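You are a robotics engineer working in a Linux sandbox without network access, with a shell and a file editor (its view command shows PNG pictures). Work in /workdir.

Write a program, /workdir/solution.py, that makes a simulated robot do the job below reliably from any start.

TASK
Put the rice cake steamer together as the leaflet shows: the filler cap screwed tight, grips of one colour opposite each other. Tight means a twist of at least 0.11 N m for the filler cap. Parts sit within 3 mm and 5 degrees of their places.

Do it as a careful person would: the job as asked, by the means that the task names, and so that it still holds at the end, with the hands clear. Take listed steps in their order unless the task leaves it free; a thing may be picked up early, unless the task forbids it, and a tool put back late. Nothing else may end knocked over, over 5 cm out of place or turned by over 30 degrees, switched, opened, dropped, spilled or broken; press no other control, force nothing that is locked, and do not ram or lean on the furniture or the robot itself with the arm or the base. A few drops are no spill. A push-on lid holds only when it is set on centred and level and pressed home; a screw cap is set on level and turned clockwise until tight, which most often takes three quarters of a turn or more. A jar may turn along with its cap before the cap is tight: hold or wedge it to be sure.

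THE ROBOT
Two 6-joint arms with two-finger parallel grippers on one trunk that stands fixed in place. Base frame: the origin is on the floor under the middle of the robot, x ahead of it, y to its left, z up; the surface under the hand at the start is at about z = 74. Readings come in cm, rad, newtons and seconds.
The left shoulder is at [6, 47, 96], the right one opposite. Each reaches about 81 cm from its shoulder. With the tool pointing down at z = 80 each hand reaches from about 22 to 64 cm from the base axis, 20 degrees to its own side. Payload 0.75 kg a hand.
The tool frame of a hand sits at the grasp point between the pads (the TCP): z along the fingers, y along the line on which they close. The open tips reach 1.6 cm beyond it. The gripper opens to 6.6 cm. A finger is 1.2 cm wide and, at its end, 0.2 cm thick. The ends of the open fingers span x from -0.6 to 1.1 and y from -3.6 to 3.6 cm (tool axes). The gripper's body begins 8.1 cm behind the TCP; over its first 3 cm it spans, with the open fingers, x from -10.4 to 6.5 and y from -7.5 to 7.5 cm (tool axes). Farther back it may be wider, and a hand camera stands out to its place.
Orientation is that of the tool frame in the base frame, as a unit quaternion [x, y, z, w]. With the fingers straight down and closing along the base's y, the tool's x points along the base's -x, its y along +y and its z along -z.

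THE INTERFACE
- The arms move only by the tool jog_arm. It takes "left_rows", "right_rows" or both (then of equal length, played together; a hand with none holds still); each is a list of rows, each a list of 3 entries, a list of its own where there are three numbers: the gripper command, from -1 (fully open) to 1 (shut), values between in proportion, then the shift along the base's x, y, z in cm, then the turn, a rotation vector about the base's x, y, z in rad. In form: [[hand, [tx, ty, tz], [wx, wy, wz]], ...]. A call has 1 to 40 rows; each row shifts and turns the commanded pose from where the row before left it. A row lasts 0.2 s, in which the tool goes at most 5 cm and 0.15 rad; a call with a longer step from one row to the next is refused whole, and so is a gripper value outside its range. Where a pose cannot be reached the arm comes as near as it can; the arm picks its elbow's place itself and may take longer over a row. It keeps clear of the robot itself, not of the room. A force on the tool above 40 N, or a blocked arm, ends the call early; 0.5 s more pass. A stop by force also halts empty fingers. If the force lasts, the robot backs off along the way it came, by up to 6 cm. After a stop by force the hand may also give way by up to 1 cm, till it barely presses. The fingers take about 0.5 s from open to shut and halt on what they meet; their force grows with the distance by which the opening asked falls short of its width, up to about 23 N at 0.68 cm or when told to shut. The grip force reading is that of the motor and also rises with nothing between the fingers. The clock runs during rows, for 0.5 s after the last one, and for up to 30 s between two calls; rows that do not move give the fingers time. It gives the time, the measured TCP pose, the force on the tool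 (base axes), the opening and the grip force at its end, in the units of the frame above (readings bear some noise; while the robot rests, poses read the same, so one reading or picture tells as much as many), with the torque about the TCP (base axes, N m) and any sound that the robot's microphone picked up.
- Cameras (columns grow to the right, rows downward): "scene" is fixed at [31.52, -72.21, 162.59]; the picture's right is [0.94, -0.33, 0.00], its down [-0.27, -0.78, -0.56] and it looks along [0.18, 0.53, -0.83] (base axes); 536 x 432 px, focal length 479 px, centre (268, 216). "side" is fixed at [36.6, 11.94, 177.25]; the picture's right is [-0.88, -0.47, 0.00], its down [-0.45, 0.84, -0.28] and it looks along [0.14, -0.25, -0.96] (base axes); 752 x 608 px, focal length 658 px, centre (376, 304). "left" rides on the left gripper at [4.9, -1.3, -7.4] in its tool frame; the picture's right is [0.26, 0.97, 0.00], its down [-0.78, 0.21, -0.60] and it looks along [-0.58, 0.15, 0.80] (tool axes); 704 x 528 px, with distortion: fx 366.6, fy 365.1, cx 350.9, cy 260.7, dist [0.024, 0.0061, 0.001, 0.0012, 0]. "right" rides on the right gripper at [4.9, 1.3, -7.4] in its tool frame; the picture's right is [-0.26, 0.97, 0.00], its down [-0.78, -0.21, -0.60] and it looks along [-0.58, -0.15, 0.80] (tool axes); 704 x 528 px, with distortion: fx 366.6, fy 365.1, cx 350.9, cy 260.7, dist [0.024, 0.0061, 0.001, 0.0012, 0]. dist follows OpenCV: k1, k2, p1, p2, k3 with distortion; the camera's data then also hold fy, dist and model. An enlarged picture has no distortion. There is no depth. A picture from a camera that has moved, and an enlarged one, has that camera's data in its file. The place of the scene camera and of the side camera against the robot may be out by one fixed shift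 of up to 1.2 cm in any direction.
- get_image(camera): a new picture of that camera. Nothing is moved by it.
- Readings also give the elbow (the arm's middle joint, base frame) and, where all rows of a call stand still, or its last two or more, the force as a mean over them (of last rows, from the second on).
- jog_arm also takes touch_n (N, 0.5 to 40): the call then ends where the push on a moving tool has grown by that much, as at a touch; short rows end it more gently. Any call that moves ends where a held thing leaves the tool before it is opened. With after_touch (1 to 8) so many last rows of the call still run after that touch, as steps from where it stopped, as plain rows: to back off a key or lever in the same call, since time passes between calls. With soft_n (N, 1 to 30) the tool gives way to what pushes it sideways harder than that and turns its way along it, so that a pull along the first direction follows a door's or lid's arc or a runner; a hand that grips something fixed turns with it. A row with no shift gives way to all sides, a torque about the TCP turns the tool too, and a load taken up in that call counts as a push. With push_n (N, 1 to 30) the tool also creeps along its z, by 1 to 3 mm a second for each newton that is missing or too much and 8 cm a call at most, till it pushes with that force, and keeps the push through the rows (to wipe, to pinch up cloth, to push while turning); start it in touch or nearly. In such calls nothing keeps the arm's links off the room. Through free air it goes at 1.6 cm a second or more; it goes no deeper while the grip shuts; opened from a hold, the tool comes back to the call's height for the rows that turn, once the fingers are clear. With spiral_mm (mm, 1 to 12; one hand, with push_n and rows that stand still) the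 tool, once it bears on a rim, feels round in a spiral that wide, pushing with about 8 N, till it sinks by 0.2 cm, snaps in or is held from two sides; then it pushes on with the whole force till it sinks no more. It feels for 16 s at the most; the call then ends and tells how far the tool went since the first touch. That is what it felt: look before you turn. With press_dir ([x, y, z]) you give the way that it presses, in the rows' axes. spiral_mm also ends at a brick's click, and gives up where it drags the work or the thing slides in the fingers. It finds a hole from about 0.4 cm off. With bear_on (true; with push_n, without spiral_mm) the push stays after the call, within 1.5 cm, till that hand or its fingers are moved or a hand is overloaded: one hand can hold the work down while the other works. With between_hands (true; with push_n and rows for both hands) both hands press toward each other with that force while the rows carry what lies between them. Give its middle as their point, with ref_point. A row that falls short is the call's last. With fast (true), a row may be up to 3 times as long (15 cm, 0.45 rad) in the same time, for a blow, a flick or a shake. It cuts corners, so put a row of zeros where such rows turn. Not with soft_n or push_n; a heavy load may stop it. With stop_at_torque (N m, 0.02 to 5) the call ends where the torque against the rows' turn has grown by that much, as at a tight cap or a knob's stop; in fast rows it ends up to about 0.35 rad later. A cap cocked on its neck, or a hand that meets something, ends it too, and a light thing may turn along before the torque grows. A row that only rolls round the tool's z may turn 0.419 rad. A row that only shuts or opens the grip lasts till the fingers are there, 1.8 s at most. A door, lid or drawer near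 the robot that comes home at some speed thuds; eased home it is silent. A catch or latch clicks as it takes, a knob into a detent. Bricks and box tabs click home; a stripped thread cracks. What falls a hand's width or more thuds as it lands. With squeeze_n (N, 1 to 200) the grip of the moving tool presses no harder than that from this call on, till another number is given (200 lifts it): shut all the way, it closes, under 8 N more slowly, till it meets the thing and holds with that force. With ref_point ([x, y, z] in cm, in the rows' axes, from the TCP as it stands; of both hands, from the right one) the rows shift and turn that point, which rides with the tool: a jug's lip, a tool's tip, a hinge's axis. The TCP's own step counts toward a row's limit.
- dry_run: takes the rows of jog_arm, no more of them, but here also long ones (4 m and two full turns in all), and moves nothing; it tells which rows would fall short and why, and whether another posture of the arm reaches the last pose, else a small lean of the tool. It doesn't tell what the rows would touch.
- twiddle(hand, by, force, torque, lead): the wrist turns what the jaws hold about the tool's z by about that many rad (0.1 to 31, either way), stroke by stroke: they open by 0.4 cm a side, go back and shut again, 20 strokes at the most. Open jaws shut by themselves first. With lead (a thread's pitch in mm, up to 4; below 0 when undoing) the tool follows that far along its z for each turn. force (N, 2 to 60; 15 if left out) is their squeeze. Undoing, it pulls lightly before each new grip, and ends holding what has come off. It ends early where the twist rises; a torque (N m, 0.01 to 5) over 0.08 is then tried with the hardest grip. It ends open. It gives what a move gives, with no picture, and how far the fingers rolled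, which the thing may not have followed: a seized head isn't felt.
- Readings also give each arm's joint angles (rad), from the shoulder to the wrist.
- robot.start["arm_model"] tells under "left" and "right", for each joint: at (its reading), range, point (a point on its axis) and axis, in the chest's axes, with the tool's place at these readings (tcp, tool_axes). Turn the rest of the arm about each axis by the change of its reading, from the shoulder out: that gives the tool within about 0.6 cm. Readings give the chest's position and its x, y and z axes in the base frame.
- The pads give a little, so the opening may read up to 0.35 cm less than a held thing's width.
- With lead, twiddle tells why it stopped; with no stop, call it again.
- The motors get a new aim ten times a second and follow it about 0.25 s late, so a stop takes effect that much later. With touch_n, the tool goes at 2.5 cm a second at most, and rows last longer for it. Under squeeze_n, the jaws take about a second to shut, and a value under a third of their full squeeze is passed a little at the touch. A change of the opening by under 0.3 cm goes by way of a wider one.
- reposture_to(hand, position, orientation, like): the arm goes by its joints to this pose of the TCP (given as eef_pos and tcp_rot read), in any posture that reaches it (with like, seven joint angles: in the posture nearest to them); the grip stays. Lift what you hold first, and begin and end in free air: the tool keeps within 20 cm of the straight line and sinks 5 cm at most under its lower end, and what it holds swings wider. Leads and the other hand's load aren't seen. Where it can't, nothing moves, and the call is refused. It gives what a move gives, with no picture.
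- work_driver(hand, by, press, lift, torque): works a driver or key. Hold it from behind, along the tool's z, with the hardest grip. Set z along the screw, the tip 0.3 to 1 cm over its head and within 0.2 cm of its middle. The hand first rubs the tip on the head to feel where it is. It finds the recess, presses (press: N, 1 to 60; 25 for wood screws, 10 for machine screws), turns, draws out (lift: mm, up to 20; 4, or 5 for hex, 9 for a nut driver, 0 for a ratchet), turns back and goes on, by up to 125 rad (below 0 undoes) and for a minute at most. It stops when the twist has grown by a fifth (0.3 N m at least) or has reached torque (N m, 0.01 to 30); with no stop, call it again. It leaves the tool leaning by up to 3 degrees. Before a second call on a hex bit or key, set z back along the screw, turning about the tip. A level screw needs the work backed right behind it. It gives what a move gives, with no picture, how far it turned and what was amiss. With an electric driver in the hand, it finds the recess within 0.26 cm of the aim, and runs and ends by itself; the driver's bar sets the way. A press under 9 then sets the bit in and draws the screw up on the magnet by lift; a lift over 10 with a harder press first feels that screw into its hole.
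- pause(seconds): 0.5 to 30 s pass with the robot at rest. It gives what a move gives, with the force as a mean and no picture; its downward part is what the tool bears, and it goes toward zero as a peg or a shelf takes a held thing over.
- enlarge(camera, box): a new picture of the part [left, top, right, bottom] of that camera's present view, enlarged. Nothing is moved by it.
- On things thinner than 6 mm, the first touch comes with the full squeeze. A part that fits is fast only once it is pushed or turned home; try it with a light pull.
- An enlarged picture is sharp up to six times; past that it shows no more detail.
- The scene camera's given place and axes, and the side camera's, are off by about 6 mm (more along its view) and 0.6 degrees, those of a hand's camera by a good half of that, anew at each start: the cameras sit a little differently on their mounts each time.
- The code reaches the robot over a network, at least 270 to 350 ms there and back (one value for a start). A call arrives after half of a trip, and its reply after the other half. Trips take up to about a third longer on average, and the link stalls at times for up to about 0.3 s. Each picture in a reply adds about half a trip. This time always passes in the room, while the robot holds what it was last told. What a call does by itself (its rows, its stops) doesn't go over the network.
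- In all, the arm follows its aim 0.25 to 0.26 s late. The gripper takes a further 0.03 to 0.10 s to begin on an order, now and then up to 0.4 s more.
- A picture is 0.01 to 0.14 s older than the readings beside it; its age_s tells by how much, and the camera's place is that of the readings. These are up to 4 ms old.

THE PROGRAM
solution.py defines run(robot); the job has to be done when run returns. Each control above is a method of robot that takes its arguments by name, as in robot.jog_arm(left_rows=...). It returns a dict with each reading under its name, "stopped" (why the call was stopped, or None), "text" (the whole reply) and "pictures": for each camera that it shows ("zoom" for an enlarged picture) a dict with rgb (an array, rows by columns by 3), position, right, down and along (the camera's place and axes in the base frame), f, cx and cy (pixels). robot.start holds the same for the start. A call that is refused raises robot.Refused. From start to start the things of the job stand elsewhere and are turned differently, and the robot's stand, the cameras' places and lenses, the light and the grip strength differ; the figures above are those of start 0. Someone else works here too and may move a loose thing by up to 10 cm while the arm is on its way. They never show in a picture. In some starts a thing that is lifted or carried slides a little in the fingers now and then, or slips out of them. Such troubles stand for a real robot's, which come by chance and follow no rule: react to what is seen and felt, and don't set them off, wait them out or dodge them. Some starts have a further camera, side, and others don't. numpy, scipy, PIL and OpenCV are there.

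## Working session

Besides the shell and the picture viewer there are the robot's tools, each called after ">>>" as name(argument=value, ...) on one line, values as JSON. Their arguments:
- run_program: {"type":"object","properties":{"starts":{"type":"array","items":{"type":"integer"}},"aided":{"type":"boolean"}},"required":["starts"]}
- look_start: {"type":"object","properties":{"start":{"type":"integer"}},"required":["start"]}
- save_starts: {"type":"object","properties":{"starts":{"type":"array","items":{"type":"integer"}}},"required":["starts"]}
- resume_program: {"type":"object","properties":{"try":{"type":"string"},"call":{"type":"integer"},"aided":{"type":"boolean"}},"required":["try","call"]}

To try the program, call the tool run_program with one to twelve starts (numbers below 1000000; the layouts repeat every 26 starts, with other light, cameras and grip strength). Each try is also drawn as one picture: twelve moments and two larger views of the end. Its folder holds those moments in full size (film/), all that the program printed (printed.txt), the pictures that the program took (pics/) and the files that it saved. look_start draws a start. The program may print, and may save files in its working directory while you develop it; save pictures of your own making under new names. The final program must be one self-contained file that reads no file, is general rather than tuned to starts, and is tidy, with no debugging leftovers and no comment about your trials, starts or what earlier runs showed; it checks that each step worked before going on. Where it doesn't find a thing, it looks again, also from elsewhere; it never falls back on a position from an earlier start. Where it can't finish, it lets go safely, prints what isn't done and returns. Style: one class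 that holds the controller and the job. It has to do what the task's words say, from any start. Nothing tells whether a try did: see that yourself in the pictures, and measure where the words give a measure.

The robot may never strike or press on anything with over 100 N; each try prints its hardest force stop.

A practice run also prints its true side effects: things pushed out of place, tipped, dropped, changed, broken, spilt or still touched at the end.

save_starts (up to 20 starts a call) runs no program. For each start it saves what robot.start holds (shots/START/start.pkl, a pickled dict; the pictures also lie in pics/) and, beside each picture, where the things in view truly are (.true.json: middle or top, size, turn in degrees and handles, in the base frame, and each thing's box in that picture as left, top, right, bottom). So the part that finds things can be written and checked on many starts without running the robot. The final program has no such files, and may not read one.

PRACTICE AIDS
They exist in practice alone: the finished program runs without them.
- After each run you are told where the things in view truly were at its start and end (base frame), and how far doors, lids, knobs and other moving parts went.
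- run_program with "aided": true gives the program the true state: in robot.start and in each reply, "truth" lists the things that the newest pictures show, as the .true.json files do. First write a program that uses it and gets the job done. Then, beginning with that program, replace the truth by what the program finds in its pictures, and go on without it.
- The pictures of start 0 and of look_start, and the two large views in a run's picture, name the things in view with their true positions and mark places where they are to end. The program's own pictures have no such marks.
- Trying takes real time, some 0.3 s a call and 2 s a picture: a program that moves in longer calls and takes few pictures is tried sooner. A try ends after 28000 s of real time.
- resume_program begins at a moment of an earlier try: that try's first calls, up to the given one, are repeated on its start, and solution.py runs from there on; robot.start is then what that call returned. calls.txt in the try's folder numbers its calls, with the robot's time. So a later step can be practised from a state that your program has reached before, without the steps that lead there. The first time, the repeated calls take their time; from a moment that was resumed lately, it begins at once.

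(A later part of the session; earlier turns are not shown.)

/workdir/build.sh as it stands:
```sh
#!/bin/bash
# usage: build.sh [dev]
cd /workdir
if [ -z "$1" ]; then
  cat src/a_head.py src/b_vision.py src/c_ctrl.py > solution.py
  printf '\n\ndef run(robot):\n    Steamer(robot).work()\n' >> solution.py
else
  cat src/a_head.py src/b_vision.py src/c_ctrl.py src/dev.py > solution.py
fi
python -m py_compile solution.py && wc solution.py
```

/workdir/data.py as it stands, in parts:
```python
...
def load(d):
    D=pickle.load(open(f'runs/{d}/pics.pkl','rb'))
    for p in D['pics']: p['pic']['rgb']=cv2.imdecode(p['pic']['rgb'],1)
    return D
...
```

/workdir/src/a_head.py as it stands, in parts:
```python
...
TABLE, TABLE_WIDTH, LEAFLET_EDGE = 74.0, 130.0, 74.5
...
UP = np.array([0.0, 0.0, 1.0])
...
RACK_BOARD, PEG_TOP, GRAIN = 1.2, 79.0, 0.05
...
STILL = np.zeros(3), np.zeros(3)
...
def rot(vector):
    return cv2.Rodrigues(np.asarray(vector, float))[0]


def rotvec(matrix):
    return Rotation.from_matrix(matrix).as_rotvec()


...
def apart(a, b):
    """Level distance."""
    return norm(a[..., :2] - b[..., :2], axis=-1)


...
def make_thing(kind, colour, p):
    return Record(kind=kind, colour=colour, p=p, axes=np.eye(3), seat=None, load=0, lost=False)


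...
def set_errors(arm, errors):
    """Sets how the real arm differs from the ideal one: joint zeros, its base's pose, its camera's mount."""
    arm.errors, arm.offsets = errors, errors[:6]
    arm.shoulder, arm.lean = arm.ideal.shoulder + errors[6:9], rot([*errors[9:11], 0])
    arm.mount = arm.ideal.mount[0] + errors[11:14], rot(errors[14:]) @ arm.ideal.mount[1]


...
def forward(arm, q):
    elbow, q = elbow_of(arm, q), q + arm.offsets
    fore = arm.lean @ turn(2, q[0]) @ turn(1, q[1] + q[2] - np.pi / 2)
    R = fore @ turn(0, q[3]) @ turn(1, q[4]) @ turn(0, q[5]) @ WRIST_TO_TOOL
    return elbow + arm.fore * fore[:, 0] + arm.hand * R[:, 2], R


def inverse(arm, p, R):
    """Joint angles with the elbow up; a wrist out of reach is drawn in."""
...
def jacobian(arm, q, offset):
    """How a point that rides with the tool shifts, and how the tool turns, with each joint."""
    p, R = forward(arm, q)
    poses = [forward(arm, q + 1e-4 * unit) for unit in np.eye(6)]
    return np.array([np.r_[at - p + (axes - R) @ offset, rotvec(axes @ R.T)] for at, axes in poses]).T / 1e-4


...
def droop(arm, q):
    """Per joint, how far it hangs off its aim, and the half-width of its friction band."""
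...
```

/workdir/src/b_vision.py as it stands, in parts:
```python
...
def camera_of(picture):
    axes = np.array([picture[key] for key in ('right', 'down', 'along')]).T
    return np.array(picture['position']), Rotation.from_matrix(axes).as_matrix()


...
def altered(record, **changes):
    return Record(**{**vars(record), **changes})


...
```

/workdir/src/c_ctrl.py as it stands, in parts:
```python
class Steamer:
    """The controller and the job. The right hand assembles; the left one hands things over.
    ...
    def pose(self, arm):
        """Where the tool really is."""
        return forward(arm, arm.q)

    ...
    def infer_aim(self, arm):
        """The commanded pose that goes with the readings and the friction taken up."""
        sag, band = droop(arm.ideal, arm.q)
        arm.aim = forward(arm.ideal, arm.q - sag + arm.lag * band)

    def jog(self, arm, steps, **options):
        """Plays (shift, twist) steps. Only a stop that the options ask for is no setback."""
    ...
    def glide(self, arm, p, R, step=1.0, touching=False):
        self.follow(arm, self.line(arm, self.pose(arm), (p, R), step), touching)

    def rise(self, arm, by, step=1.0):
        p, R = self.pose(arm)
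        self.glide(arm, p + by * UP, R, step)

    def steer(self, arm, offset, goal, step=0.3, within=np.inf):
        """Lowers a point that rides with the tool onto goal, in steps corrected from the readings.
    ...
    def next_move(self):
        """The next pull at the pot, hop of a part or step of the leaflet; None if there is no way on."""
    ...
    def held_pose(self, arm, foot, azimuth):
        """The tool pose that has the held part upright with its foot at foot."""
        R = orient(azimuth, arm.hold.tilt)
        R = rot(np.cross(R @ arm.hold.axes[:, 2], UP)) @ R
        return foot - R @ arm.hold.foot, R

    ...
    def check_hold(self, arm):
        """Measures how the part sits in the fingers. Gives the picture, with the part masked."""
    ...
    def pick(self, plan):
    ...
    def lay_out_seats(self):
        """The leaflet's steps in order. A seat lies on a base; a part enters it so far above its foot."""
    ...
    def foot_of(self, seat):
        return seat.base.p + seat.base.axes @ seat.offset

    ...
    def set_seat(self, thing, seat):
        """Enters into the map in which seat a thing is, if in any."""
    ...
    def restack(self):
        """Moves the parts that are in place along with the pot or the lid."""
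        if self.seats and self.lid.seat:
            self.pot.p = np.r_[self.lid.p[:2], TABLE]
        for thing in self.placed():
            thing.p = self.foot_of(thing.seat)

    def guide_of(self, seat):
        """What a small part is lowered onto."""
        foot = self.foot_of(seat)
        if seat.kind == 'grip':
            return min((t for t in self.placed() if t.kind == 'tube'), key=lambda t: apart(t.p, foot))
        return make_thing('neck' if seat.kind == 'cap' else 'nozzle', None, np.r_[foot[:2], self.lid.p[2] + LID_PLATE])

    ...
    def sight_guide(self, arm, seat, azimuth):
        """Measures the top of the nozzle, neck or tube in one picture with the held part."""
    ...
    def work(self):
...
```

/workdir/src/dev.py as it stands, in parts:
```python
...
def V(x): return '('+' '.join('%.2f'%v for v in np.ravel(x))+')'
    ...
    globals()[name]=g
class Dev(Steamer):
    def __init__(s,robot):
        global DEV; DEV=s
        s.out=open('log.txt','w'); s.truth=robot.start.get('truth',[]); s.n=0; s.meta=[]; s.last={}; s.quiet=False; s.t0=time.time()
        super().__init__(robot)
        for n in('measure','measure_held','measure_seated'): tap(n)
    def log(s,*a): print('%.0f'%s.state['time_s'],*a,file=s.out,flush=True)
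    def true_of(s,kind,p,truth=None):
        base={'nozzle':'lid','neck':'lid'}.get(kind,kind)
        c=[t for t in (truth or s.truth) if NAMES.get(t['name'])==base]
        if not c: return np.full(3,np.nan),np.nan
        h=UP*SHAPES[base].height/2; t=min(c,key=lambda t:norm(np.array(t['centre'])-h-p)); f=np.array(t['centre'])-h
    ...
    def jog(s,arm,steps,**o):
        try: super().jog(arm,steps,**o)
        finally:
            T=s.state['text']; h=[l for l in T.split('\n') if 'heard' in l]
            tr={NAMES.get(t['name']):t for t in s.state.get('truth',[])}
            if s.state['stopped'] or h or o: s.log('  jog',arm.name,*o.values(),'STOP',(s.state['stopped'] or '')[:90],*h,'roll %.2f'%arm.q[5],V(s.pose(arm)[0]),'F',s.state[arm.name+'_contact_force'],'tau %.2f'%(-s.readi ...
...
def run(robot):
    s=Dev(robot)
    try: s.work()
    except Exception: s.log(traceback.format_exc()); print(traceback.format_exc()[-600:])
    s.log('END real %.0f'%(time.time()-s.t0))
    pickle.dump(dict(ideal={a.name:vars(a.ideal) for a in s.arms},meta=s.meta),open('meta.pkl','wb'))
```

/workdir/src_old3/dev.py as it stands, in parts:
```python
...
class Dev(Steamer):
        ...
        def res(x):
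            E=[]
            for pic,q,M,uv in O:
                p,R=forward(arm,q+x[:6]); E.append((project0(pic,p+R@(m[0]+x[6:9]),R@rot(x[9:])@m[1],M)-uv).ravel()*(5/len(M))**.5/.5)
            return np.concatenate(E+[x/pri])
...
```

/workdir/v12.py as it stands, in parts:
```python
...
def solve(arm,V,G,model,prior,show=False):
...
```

```bash
cd /workdir; cat rv.py; python rv.py 016_start17 288 290 289
```

```text
exec(open('src/a_head.py').read()+open('src/b_vision.py').read())
import pickle,glob,sys,time
np.set_printoptions(precision=2,suppress=True,linewidth=220)
NAMES={'steamer pot':'pot','splash guard':'guard','steamer lid':'lid','filler cap':'cap','rubber seal':'seal','bamboo tube':'tube','woven grip':'grip'}
class Run:
    def __init__(s,d):
        s.d=d; s.D=pickle.load(open(f'runs/{d}/meta.pkl','rb')); s.meta=s.D['meta']
        s.files=sorted((f for f in glob.glob(f'runs/{d}/pics/*.png') if not f.split('/')[-1].startswith('000_') and f.endswith(('left.png','right.png'))),key=lambda f:int(f.split('/')[-1].split('_')[0]))
        assert len(s.files)>=len(s.meta),(len(s.files),len(s.meta))
    def view(s,n):
        m=s.meta[n-1]; ideal=Record(**s.D['ideal'][m['hand']]); arm=altered(ideal,ideal=ideal,name=m['hand'],balance=m['balance']); set_errors(arm,m['errors'])
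        rgb=cv2.imread(s.files[n-1])[...,::-1].copy(); v=make_view(arm,dict(m['pic'],rgb=rgb),m['opening']); v.rgb=rgb; v.truth=m['truth']; v.calls=m['calls']; return v
    def calls(s,name=None,kind=None):
        for n,m in enumerate(s.meta,1):
            for c in m['calls']:
                if (not name or c[0]==name) and (not kind or c[2].kind in kind.split()): yield n,c
def true_of(truth,kind,p):
    base={'nozzle':'lid','neck':'lid'}.get(kind,kind)
    c=[t for t in truth if NAMES.get(t['name'])==base]
    if not c: return np.full(3,np.nan),np.nan
    h=UP*SHAPES[base].height/2; t=min(c,key=lambda t:norm(np.array(t['centre'])-h-p)); f=np.array(t['centre'])-h
    if kind=='neck': f=f+LID_PLATE*UP
    if kind=='nozzle':
        N=f+ring(NOZZLE_CIRCLE,LID_PLATE,4,np.radians(t['yaw']+45)); f=N[apart(N,p).argmin()]
    return f,t['tilt']
def overlay(v,thing,pose,solids=(),scale=1):
    im=np.clip(v.rgb*np.float32(v.arm.balance)*(150/np.percentile(v.rgb,70)),0,255).astype(np.uint8); im=cv2.resize(im,None,fx=scale,fy=scale,interpolation=cv2.INTER_CUBIC)
    point,normal,pixel,hit=edges(v,marks_of(thing),pose.p,pose.axes,2,solids); at=project(v,pose.p+point@pose.axes.T); good=hit&(abs(((at-pixel)*normal).sum(1))<1.2)
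    for u,g in zip(at,good): cv2.circle(im,tuple(np.round((u+.5)*scale-.5).astype(int)),1,(0,255,0) if g else (255,0,0),-1)
    return im[...,::-1]
def redo(v,c):
    name,who,thing,a,k=c
    pose=globals()[name](v,thing,*a,**k); return pose,(a[1] if name!='measure_held' else ())
def sheet(ims,cols=2,out='tmp/m1.png'):
    while len(ims)%cols: ims.append(0*ims[0])
    cv2.imwrite(out,np.vstack([np.hstack(ims[k:k+cols]) for k in range(0,len(ims),cols)]))
if __name__=='__main__':
    ims=[]
    for a in sys.argv[1:]:
        if '_' in a: R=Run(a); continue
        v=R.view(int(a))
        if v.calls:
            c=v.calls[-1]; pose,S=redo(v,c); im=overlay(v,c[2],pose,S).copy(); print(a,c[0],c[1],c[2].kind,pose.p,round(pose.share,2))
        else: im=v.rgb[...,::-1].copy()
        cv2.putText(im,f'{R.d} #{a}',(5,15),0,.5,(0,255,255)); ims.append(im)
    sheet(ims)
288 measure_seated inspect grip [ 60.1  -35.17  84.78] 0.56
290 measure_seated inspect grip [ 60.16 -35.24  84.67] 0.7
289 measure_seated inspect grip [ 60.15 -35.22  84.74] 0.55
```

View /workdir/tmp/m1.png

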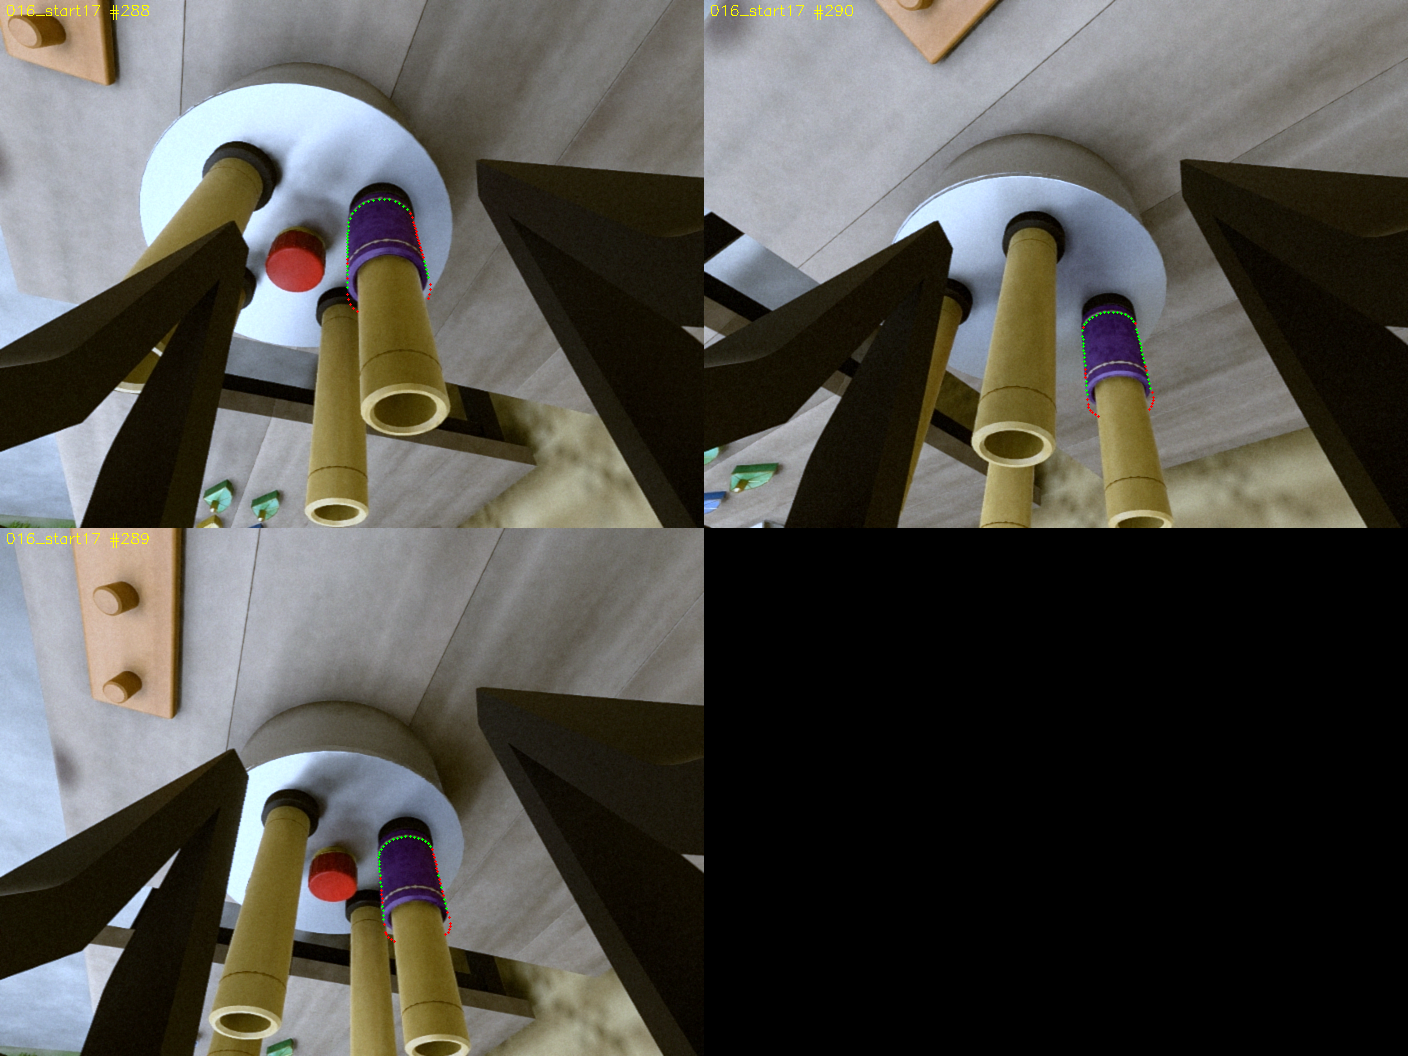

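```bash
cd /workdir; cp -r src src_old6; python - <<'E'
s=open('src/dev.py').read()
s=s.replace('''class Dev(Steamer):
    def __init__(s,robot):
        global DEV; DEV=s
''','''class Counted:
    def __init__(s,robot,n=0): s.r=robot; s.n=n; s.start=robot.start; s.Refused=robot.Refused
    def jog_arm(s,**k): s.n+=1; return s.r.jog_arm(**k)
    def get_image(s,**k): s.n+=1; return s.r.get_image(**k)
SNAP=None
class Dev(Steamer):
    def snapshot(s):
        D={k:v for k,v in vars(s).items() if k in('things','seats','routes','fixtures','table','pot','guard','lid','refusals')}
        D['arms']=[altered(a,view=None) for a in s.arms]; D['state']={k:v for k,v in s.state.items() if k!='pictures'}
        s.snaps[s.robot.n]=pickle.dumps(D); pickle.dump(s.snaps,open('snaps.pkl','wb'))
    def advance(s):
        if s.seats: s.snapshot(); s.log('-- call',s.robot.n)
        super().advance()
    def __init__(s,robot):
        global DEV; DEV=s; robot=Counted(robot); s.snaps={}; s.trace=[]
''')
s=s.replace('''        super().__init__(robot)
''','''        if SNAP:
            import base64,zlib
            s.robot=robot; robot.n=SNAP[0]; vars(s).update(pickle.loads(zlib.decompress(base64.b64decode(SNAP[1])))); s.left,s.right=s.arms
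        else: super().__init__(robot)
''')
s=s.replace('''            T=s.state['text'];''','''            s.trace.append(dict(t=s.state['time_s'],arm=arm.name,who=sys._getframe(1).f_code.co_name,q=arm.q,lag=arm.lag,aim=arm.aim,steps=steps,F=s.state[arm.name+'_contact_force'],T=s.state[arm.name+'_torque'],pose=s.pose(arm),truth=[(t['name'],t['centre'],t['tilt']) for t in s.state.get('truth',[])]))
            T=s.state['text'];''')
s=s.replace("meta=s.meta),open","meta=s.meta,trace=s.trace),open")
s=s.replace("try: s.work()","try: (EXPERIMENT if 'EXPERIMENT' in globals() else Dev.work)(s)")
open('src/dev.py','w').write(s)
E
cat > res.py <<'E'
# res.py RUN CALL [experiment.py]: builds a solution.py that goes on from a snapshot
import sys,pickle,base64,zlib,os
os.system('./build.sh dev')
S=pickle.load(open(f'runs/{sys.argv[1]}/snaps.pkl','rb')); n=int(sys.argv[2])
with open('solution.py','a') as f:
    f.write(f'\nSNAP=({n},{base64.b64encode(zlib.compress(S[n]))!r})\n')
    if len(sys.argv)>3: f.write(open(sys.argv[3]).read())
E
cat > tmp/mksnap.py <<'E'
exec(open('src/a_head.py').read()+open('src/b_vision.py').read()+open('src/c_ctrl.py').read())
import pickle
D=pickle.load(open('runs/016_start17/meta.pkl','rb')); M=D['meta']
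s=Steamer.__new__(Steamer); s.arms=[]
for name in('left','right'):
    m=[m for m in M[:101] if m['hand']==name][-1]; ideal=Record(**D['ideal'][name]); eye,axes=camera_of(m['pic']); R=axes@ideal.mount[1].T
    arm=altered(ideal,name=name,ideal=ideal,q=inverse(ideal,eye-R@ideal.mount[0],R),lag=np.zeros(6),grip=-1.,hold=None,parked=name=='left',balance=m['balance']); set_errors(arm,M[100]['errors'] if name=='right' else m['errors']); s.infer_aim(arm); s.arms.append(arm)
T=lambda k,*p,c=None: make_thing(k,c,np.array(p))
s.pot,s.guard,s.lid=T('pot',55.43,-39.18,74),T('guard',55.43,-39.18,78.6),T('lid',55.43,-39.18,81.5)
s.lid.axes=[c for c in M[100]['calls']][0][2].axes
cap,s1=T('cap',55.43,-39.18,83.5),T('seal',59.6,-35.15,82.83)
s.things=[s.pot,s.guard,s.lid,cap,s1,T('seal',58.99,-56.15,74),T('seal',35.57,29.77,74),T('seal',35.37,14.23,74)]+[T('tube',x,y,75.2) for x,y in((38.01,-27.58),(38.16,-33.57),(37.77,-15.57),(37.87,-21.62))]+[T('grip',52.63,22.05,74,c='green'),T('grip',70.62,23.7,74,c='green'),T('grip',46.38,57.65,74,c='purple'),T('grip',49.06,42.03,74,c='purple')]
s.seats=[]; s.lay_out_seats()
for t,k in((s.guard,0),(s.lid,1),(cap,2)): s.set_seat(t,s.seats[k])
s.set_seat(s1,min(s.seats[3:7],key=lambda x:apart(s.foot_of(x),s1.p))); print(s1.p)
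s.table=np.array([[30.97,-60],[74.5,70]]); s.routes=[],[]
pegs=np.array(sorted((t.p for t in s.things if t.kind=='tube'),key=lambda p:p[1])); o=(pegs[-1]-pegs[0])/12; board=np.linspace(pegs[0]-o,pegs[-1]+o,8)
s.fixtures=[(p[0],p[1],-9,3.,TABLE+RACK_BOARD) for p in board]+[(p[0],p[1],-9,.95,PEG_TOP) for p in pegs]+[(55,570,-9,500,200)]
s.state={'time_s':832,'left_opening':6.6,'right_opening':6.6}
pickle.dump({398:pickle.dumps(vars(s))},open('runs/016_start17/snaps.pkl','wb'))
E
python tmp/mksnap.py
cat > tmp/exp1.py <<'E'
def EXPERIMENT(s):
    arm=s.right; plan=s.next_move(); seat=plan.seat; az=plan.final; s.pick(plan); rng=np.random.default_rng(1)
    def foot(): p,R=s.pose(arm); return p+R@arm.hold.foot
    def wiggle(mouth,depth,radius,turns):
        slope=jacobian(arm,arm.q,arm.hold.foot); band=droop(arm.ideal,arm.q)[1]
        sink=np.linalg.solve(slope,np.r_[mouth-depth*UP-foot(),0,0,0]); q0=inverse(arm.ideal,*arm.aim); aim=arm.aim; steps=[]; n=6*turns
        amp=radius/norm(slope[:2,3:5],axis=0)+band[3:5]
        for k in range(1,n+2):
            q=q0+sink*min(k/n,1)
            if k<=n: q[3:5]+=amp*[np.cos(k*np.pi/3),np.sin(k*np.pi/3)]
            q[3:5]-=arm.lag[3:5]*band[3:5]
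            p,R=forward(arm.ideal,q); steps.append((p-aim[0],rotvec(R@aim[1].T))); aim=p,R
        s.jog(arm,steps+[STILL]); arm.aim=aim; arm.lag[3:5]=0
    for k in range(18):
        mouth=s.sight_guide(arm,seat,az); off=[(0,0),(0,0),(.12,0),(.12,0),(-.12,0),(-.12,0),(0,.15),(0,.15),(.2,0)][k%9]; aim=mouth+np.r_[off,0]
        s.lid.p=s.lid.p+(mouth-s.guide_of(seat).p)*[1,1,0]; s.restack()
        s.glide(arm,*s.held_pose(arm,aim+2.1*UP,az),.8); s.glide(arm,*s.held_pose(arm,aim+1.4*UP,az),.35); s.check_hold(arm)
        s.steer(arm,arm.hold.foot,aim+.25*UP,.3,.06); f0=foot()-mouth
        if k%2: wiggle(aim,.7,.15,6); r='wiggle'
        else: r=s.steer(arm,arm.hold.foot,aim-.7*UP,.45)
        print(k,r,off,V(f0),V(foot()-mouth),s.state['right_contact_force'],V(s.true_of('lid',s.lid.p,s.state['truth'])[0]))
        s.rise(arm,2.5,.6)
E
python res.py 016_start17 398 tmp/exp1.py
```

```text
[ 59.56514559 -35.11298993  82.83      ]
 1696 11051 90306 solution.py
```

>>> resume_program(try="016_start17", call=398, aided=true)

```text
start 17: the program ran to its end; ended at 1333 s after 295 calls; force stops 0; side effects: bumbong seal1 is still touched; picture: runs/017_start17/film.png
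truly, at the start (base frame, cm): steamer pot middle [62.3, 5.7, 78.2], turned 6.0 degrees; splash guard middle [68.6, -38.8, 75.3], turned 105.0 degrees; steamer lid middle [63.7, 40.5, 76.9], turned -3.0 degrees; rubber seal middle [35.3, 14.2, 74.6], turned 161.0 degrees; bamboo tube middle [37.7, -15.6, 81.2], turned -89.0 degrees; woven grip middle [46.2, 57.7, 76.7], turned 65.0 degrees; rubber seal middle [43.2, 3.2, 74.6], turned -74.0 degrees; bamboo tube middle [37.9, -21.6, 81.2], turned -89.0 degrees; woven grip middle [52.5, 22.1, 76.7], turned -94.0 degrees; rubber seal middle [35.4, 29.7, 74.6], turned 26.0 degrees; bamboo tube middle [38.0, -27.6, 81.2], turned -89.0 degrees; woven grip middle [48.8, 42.0, 76.7], turned 150.0 degrees; rubber seal middle [39.6, -7.9, 74.6], turned 160.0 degrees; bamboo tube middle [38.1, -33.5, 81.2], turned -89.0 degrees; woven grip middle [70.5, 23.7, 76.7], turned -127.0 degrees; filler cap middle [41.3, 22.4, 74.9], turned -81.0 degrees
truly, at the end (base frame, cm): steamer pot middle [56.7, -39.7, 78.2], turned 7.0 degrees; splash guard middle [56.7, -39.7, 79.9], turned 145.0 degrees; steamer lid middle [56.8, -39.7, 84.4], turned -82.0 degrees; rubber seal middle [35.3, 14.2, 74.6], turned 161.0 degrees; bamboo tube middle [37.7, -15.6, 81.2], turned -89.0 degrees; woven grip middle [46.2, 57.7, 76.7], turned 65.0 degrees; rubber seal middle [61.4, -43.1, 89.6], turned -124.0 degrees; bamboo tube middle [37.9, -21.6, 81.2], turned -89.0 degrees; woven grip middle [52.5, 22.1, 76.7], turned -94.0 degrees; rubber seal middle [35.4, 29.7, 74.6], turned 26.0 degrees; bamboo tube middle [38.0, -27.6, 81.2], turned -89.0 degrees; woven grip middle [48.8, 42.0, 76.7], turned 150.0 degrees; rubber seal middle [60.4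, -35.1, 83.5], turned 146.0 degrees; bamboo tube middle [38.1, -33.5, 81.2], turned -89.0 degrees; woven grip middle [70.5, 23.7, 76.7], turned -127.0 degrees; filler cap middle [56.8, -39.7, 84.5], turned -9.0 degrees
0 True (0, 0) (-0.08 0.06 -0.28) (-0.02 0.01 -0.80) [-9.4, 0.2, 0.2] (55.40 -39.20 81.50)
1 wiggle (0, 0) (-0.01 0.05 -0.04) (0.05 -0.07 -0.82) [2.3, 0.4, 1.6] (55.50 -39.40 81.50)
2 False (0.12, 0) (0.15 -0.01 -0.02) (0.20 -0.01 -0.06) [2.6, 0.9, 8.6] (55.50 -39.40 81.50)
3 wiggle (0.12, 0) (0.08 -0.04 -0.10) (0.11 0.28 -0.59) [-4.2, -0.6, 0.7] (55.60 -39.40 81.50)
4 True (-0.12, 0) (-0.16 -0.04 0.10) (-0.14 0.01 -0.85) [5.9, 0.0, 2.6] (55.60 -39.30 81.50)
5 wiggle (-0.12, 0) (-0.17 -0.07 -0.02) (0.03 0.06 -0.60) [4.6, -0.2, 1.9] (55.60 -39.40 81.50)
6 False (0, 0.15) (-0.01 0.17 -0.14) (0.13 0.06 -0.19) [1.6, -0.1, 16.0] (55.70 -39.40 81.50)
7 wiggle (0, 0.15) (0.15 0.16 0.08) (0.10 0.35 -0.84) [0.1, 0.5, 1.0] (55.90 -39.30 81.50)
8 False (0.2, 0) (0.25 0.02 0.11) (0.27 0.01 0.08) [8.5, 1.1, 13.0] (55.80 -39.30 81.50)
9 wiggle (0, 0) (-0.00 0.04 -0.15) (0.14 -0.13 -0.53) [1.1, 0.4, 1.3] (56.00 -39.50 81.50)
10 False (0, 0) (0.08 0.06 0.06) (0.07 0.06 -0.11) [9.4, 1.5, 12.9] (56.00 -39.50 81.50)
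11 wiggle (0.12, 0) (0.11 -0.04 0.23) (0.25 0.23 -0.80) [-1.7, 0.3, 0.2] (56.20 -39.50 81.50)
12 False (0.12, 0) (0.19 0.02 0.28) (0.31 -0.01 0.07) [8.0, 1.1, 14.4] (56.20 -39.50 81.50)
13 wiggle (-0.12, 0) (-0.05 0.02 0.13) (0.07 -0.09 -0.60) [5.3, 0.0, 0.8] (56.30 -39.60 81.50)
14 False (-0.12, 0) (-0.14 -0.08 -0.08) (0.00 0.04 -0.21) [-1.9, -0.3, 7.4] (56.30 -39.70 81.50)
15 wiggle (0, 0.15) (-0.05 0.11 0.08) (0.20 0.12 -0.35) [4.0, 0.5, 3.2] (56.50 -39.70 81.50)
16 False (0, 0.15) (-0.08 0.15 0.18) (0.17 0.12 -0.15) [-0.9, -0.8, 9.5] (56.70 -39.70 81.50)
17 wiggle (0.2, 0) (0.15 0.01 0.12) (0.21 0.18 -0.70) [0.6, 0.2, 1.8] (56.90 -39.70 81.50)
```

```bash
cd /workdir; cat > tr.py <<'E'
exec(open('src/a_head.py').read())
import pickle,sys
np.set_printoptions(precision=1,suppress=True,linewidth=250,sign=' ',floatmode='fixed')
D=pickle.load(open(f'runs/{sys.argv[1]}/meta.pkl','rb')); T=D['trace']; a,b=float(sys.argv[2]),float(sys.argv[3])
for p,t in zip(T,T[1:]):
    if a<=t['t']<=b:
        I=Record(**D['ideal'][t['arm']]); P,R=t['aim']
        for sh,tw in t['steps']: P,R=P+sh,rot(tw)@R
        c=inverse(I,P,R); c0=inverse(I,*t['aim']); sag,band=droop(I,t['q'])
        print('%.0f %-7s'%(t['t'],t['who']),'cmd',1e3*(c-c0),'mov',1e3*(t['q']-p['q']),'err/band',(c+sag-t['q'])/band,'d mm',10*(t['pose'][0]-p['pose'][0]),'F',t['F'])
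E
python tr.py 017_start17 850 905 | cut -c1-230
```

```text
851 follow  cmd [ -0.6 -91.6  -7.4  -4.2  38.5   4.9] mov [ -0.1 -49.2   1.3  -1.4  38.1  -0.3] err/band [ 1.1 -0.8 -1.6 -0.1  3.7  1.1] d mm [ 1.2 -0.6 26.1] F [-0.9, 0.1, -4.4]
856 follow  cmd [ 284.9   -4.5 -341.8  -15.8  385.8   36.0] mov [ 282.0  -48.3 -358.4  -15.8  398.7   35.1] err/band [ 2.2  0.9  1.1 -0.1 -2.5  1.2] d mm [  27.6  150.1  131.1] F [2.7, 0.9, 3.3]
859 follow  cmd [ -39.0 -177.4  255.0    5.7 -133.0  -40.7] mov [ -31.8 -139.1  260.7    5.0 -134.8  -38.0] err/band [-1.9 -0.8  0.3 -0.7 -0.5  0.3] d mm [-24.6 -18.8  -2.2] F [13.9, 2.1, 1.2]
861 follow  cmd [ -1.9  55.1   9.1  -9.2 -17.9  13.7] mov [ -1.6  14.8   9.5  -5.5 -20.5   4.5] err/band [-1.1  0.8  1.0 -0.5 -0.3  1.3] d mm [  1.1  -1.8 -10.6] F [3.1, 0.1, 2.8]
863 steer   cmd [ 0.0  1.8  7.0  0.0 -8.8  0.0] mov [-0.7  1.8  6.9 -0.1 -8.8 -0.4] err/band [-0.7  1.0  1.0 -1.0 -1.0  1.1] d mm [-0.1 -0.4 -3.0] F [3.3, 1.1, 2.9]
864 steer   cmd [  0.0   1.6   7.3  -0.0 -10.0  -0.0] mov [ -0.7   2.0   8.3   1.9 -10.9  -0.7] err/band [-0.4  1.0  0.9 -1.7 -0.7  1.3] d mm [-0.1  0.0 -3.5] F [4.1, 0.6, 3.5]
866 steer   cmd [ 4.4  2.3  5.2 -2.1 -7.9  0.0] mov [ 0.3  1.1  8.6 -2.1 -9.0  6.9] err/band [ 1.2  1.0  0.5 -1.7 -0.5 -0.5] d mm [-0.5 -0.3 -3.1] F [2.6, 0.3, 2.9]
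867 steer   cmd [ 0.8  0.0  0.0  0.0 -3.1  0.0] mov [ 0.4  4.4 -0.3 -4.0 -2.9  1.5] err/band [ 1.4  0.8  0.5 -0.1 -0.5 -0.8] d mm [ 0.4 -0.5 -2.2] F [5.0, 0.5, 2.8]
868 steer   cmd [ 0.0 -0.0  0.0  4.7 -1.6  0.0] mov [ 1.2  0.4  7.1  3.8 -8.6  0.7] err/band [ 0.9  0.8 -0.4  0.3  1.4 -1.0] d mm [-0.3  1.4 -2.3] F [5.2, 0.9, 2.1]
870 steer   cmd [-4.0  0.0  0.0 -0.0 -2.3  0.0] mov [ 0.0  1.1 -0.7  0.6  1.5 -0.2] err/band [-0.7  0.8 -0.3  0.0  0.3 -1.0] d mm [-0.2  0.1 -0.4] F [2.3, 0.0, 1.6]
871 steer   cmd [-1.2  6.8  2.1  0.0 -9.0 -0.0] mov [-0.4 -1.4  3.0  0.1 -8.0 -2.2] err/band [-1.0  1.1 -0.4 -0.1  0.1 -0.4] d mm [ 0.9 -0.1 -0.1] F [0.7, 0.9, 2.4]
873 steer   cmd [-0.8  7.7 -0.0 -0.0 -1.9 -0.0] mov [-0.8 10.1 -1.0  0.4 -0.8  1.2] err/band [-1.0  1.0 -0.3 -0.2 -0.2 -0.7] d mm [-0.3 -0.4 -5.1] F [-9.4, 0.2, 0.2]
875 follow  cmd [  0.0 -66.6 -53.2   1.9  72.8  -2.6] mov [ -0.1 -29.4 -36.4  -0.1  63.9   1.9] err/band [-0.9 -0.6 -2.4  0.6  2.2 -1.8] d mm [-1.4 -0.4 26.3] F [-1.6, -1.0, -4.7]
877 follow  cmd [  44.6  163.1 -223.0   -8.1  101.7   37.4] mov [  40.2  130.4 -253.0   -6.8  117.7   34.1] err/band [ 0.8  0.5  2.7  0.1 -3.3 -0.2] d mm [ 26.6  23.3   4.7] F [-2.9, -1.5, 1.4]
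880 follow  cmd [ -45.8 -174.3  244.2   10.8 -115.9  -50.4] mov [ -38.6 -132.9  239.9    8.7 -117.5  -45.3] err/band [-1.9 -0.9  1.5 -0.2 -0.6 -0.3] d mm [-23.4 -21.8   0.6] F [15.4, 3.0, 0.3]
882 follow  cmd [ -1.9  52.2  19.1  -7.5 -18.1  10.7] mov [ -4.9   8.0  27.1  -3.1 -23.8   2.6] err/band [ 0.2  1.0  0.0 -0.8  0.5  1.0] d mm [ -2.2  -3.3 -12.3] F [4.5, 0.0, 3.5]
884 steer   cmd [ 6.9  5.7 -0.0  0.0 -6.3  0.0] mov [ 2.5  6.5  1.9 -2.1 -7.7  3.3] err/band [ 0.8  1.0  0.8  0.1 -0.6  0.2] d mm [ 0.6  1.0 -4.0] F [3.4, 0.3, 3.4]
885 steer   cmd [ 0.8  3.2  4.5  0.0 -8.3  0.0] mov [  0.8  -0.3   6.8   0.7 -10.9  -1.0] err/band [ 0.8  1.1  0.5 -0.2  0.1  0.4] d mm [ 0.4  0.6 -1.8] F [2.5, -0.9, 2.3]
886 steer   cmd [ 0.0  5.0  1.1  0.0 -2.3  0.0] mov [ 1.3  9.1  2.5 -1.8  3.7  1.9] err/band [ 0.2  0.9  0.3  0.5 -1.5 -0.0] d mm [-2.0  0.2 -5.6] F [-7.6, -0.7, 0.7]
888 steer   cmd [-4.3  0.0  0.1  3.6 -9.7 -0.0] mov [-0.7  2.5 -3.4  2.1 -6.0 -1.1] err/band [-1.2  0.8  0.7  1.1 -2.5  0.2] d mm [ 1.9  0.2 -0.3] F [-4.6, -0.9, 0.2]
896 wiggle  cmd [ -1.1   5.9  11.7  -2.6 -14.0  -0.6] mov [ -3.5   4.8  18.0   2.6 -27.9  -1.2] err/band [-0.2  0.9 -0.0 -1.0  1.2  0.4] d mm [ 0.5 -1.3 -7.8] F [2.3, 0.4, 1.6]
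898 follow  cmd [ -1.9 -63.1 -55.0   2.4  67.4  -6.9] mov [ -0.7 -27.0 -46.4   0.1  71.5  -3.3] err/band [-0.7 -0.7 -1.1 -0.0  0.1 -0.5] d mm [-0.5 -0.6 28.0] F [0.3, -0.4, -3.6]
900 follow  cmd [  45.7  168.2 -227.9   -5.5  111.7   43.3] mov [  42.2  132.7 -244.8   -6.5  115.6   40.3] err/band [ 0.7  0.6  1.1  0.4 -0.1  0.2] d mm [ 24.9  24.3   0.9] F [-0.3, -0.8, 1.7]
903 follow  cmd [ -47.2 -168.1  225.1   10.3 -104.0  -49.8] mov [ -39.9 -123.8  213.1    4.1  -94.2  -44.3] err/band [-1.9 -1.0  2.5  1.5 -3.6 -0.4] d mm [-21.9 -23.3   3.8] F [13.3, 1.6, 0.4]
905 follow  cmd [ -1.9  49.5  27.0   0.9 -29.6  10.5] mov [ -4.8   5.6  31.5   9.4 -33.8  -3.2] err/band [ 0.1  0.9  0.4 -2.4  0.1  2.4] d mm [ -1.3  -0.7 -12.4] F [3.1, 0.3, 4.0]
```

```bash
cd /workdir; tail -1 runs/017_start17/log.txt; for s in 0 3 6 10 13 17; do tail -1 runs/016_start$s/log.txt; wc -l < runs/016_start$s/calls.txt; grep -c get_image runs/016_start$s/calls.txt; done; nproc; uptime; ps aux --sort=-%cpu | head -5
```

```text
1333 END real 819
680 END real 1347
350
100
667 END real 1223
327
89
729 END real 1289
383
127
1925 END real 3804
1047
266
715 END real 1239
382
111
2353 END real 4459
1302
290
2
 15:00:09 up  8:48,  0 users,  load average: 0.00, 0.00, 0.00
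USER       PID %CPU %MEM    VSZ   RSS TTY      STAT START   TIME COMMAND
root      4817  0.3  0.0      0     0 ?        I    11:52   0:39 [kdamond.0]
root         1  0.3  0.3  66328 13660 ?        S<Ll 06:11   1:38 /process_api --firecracker-init --addr 0.0.0.0:2024 --max-ws-buffer-size 32768 --block-local-connections --log-vsock-port 5002 --control-vsock-port 5001 --listen-vsock-port 2024 --tcp-readiness-only --auth-required
root      5403  0.0  0.0      0     0 ?        I    12:46   0:01 [kworker/1:1-events]
```

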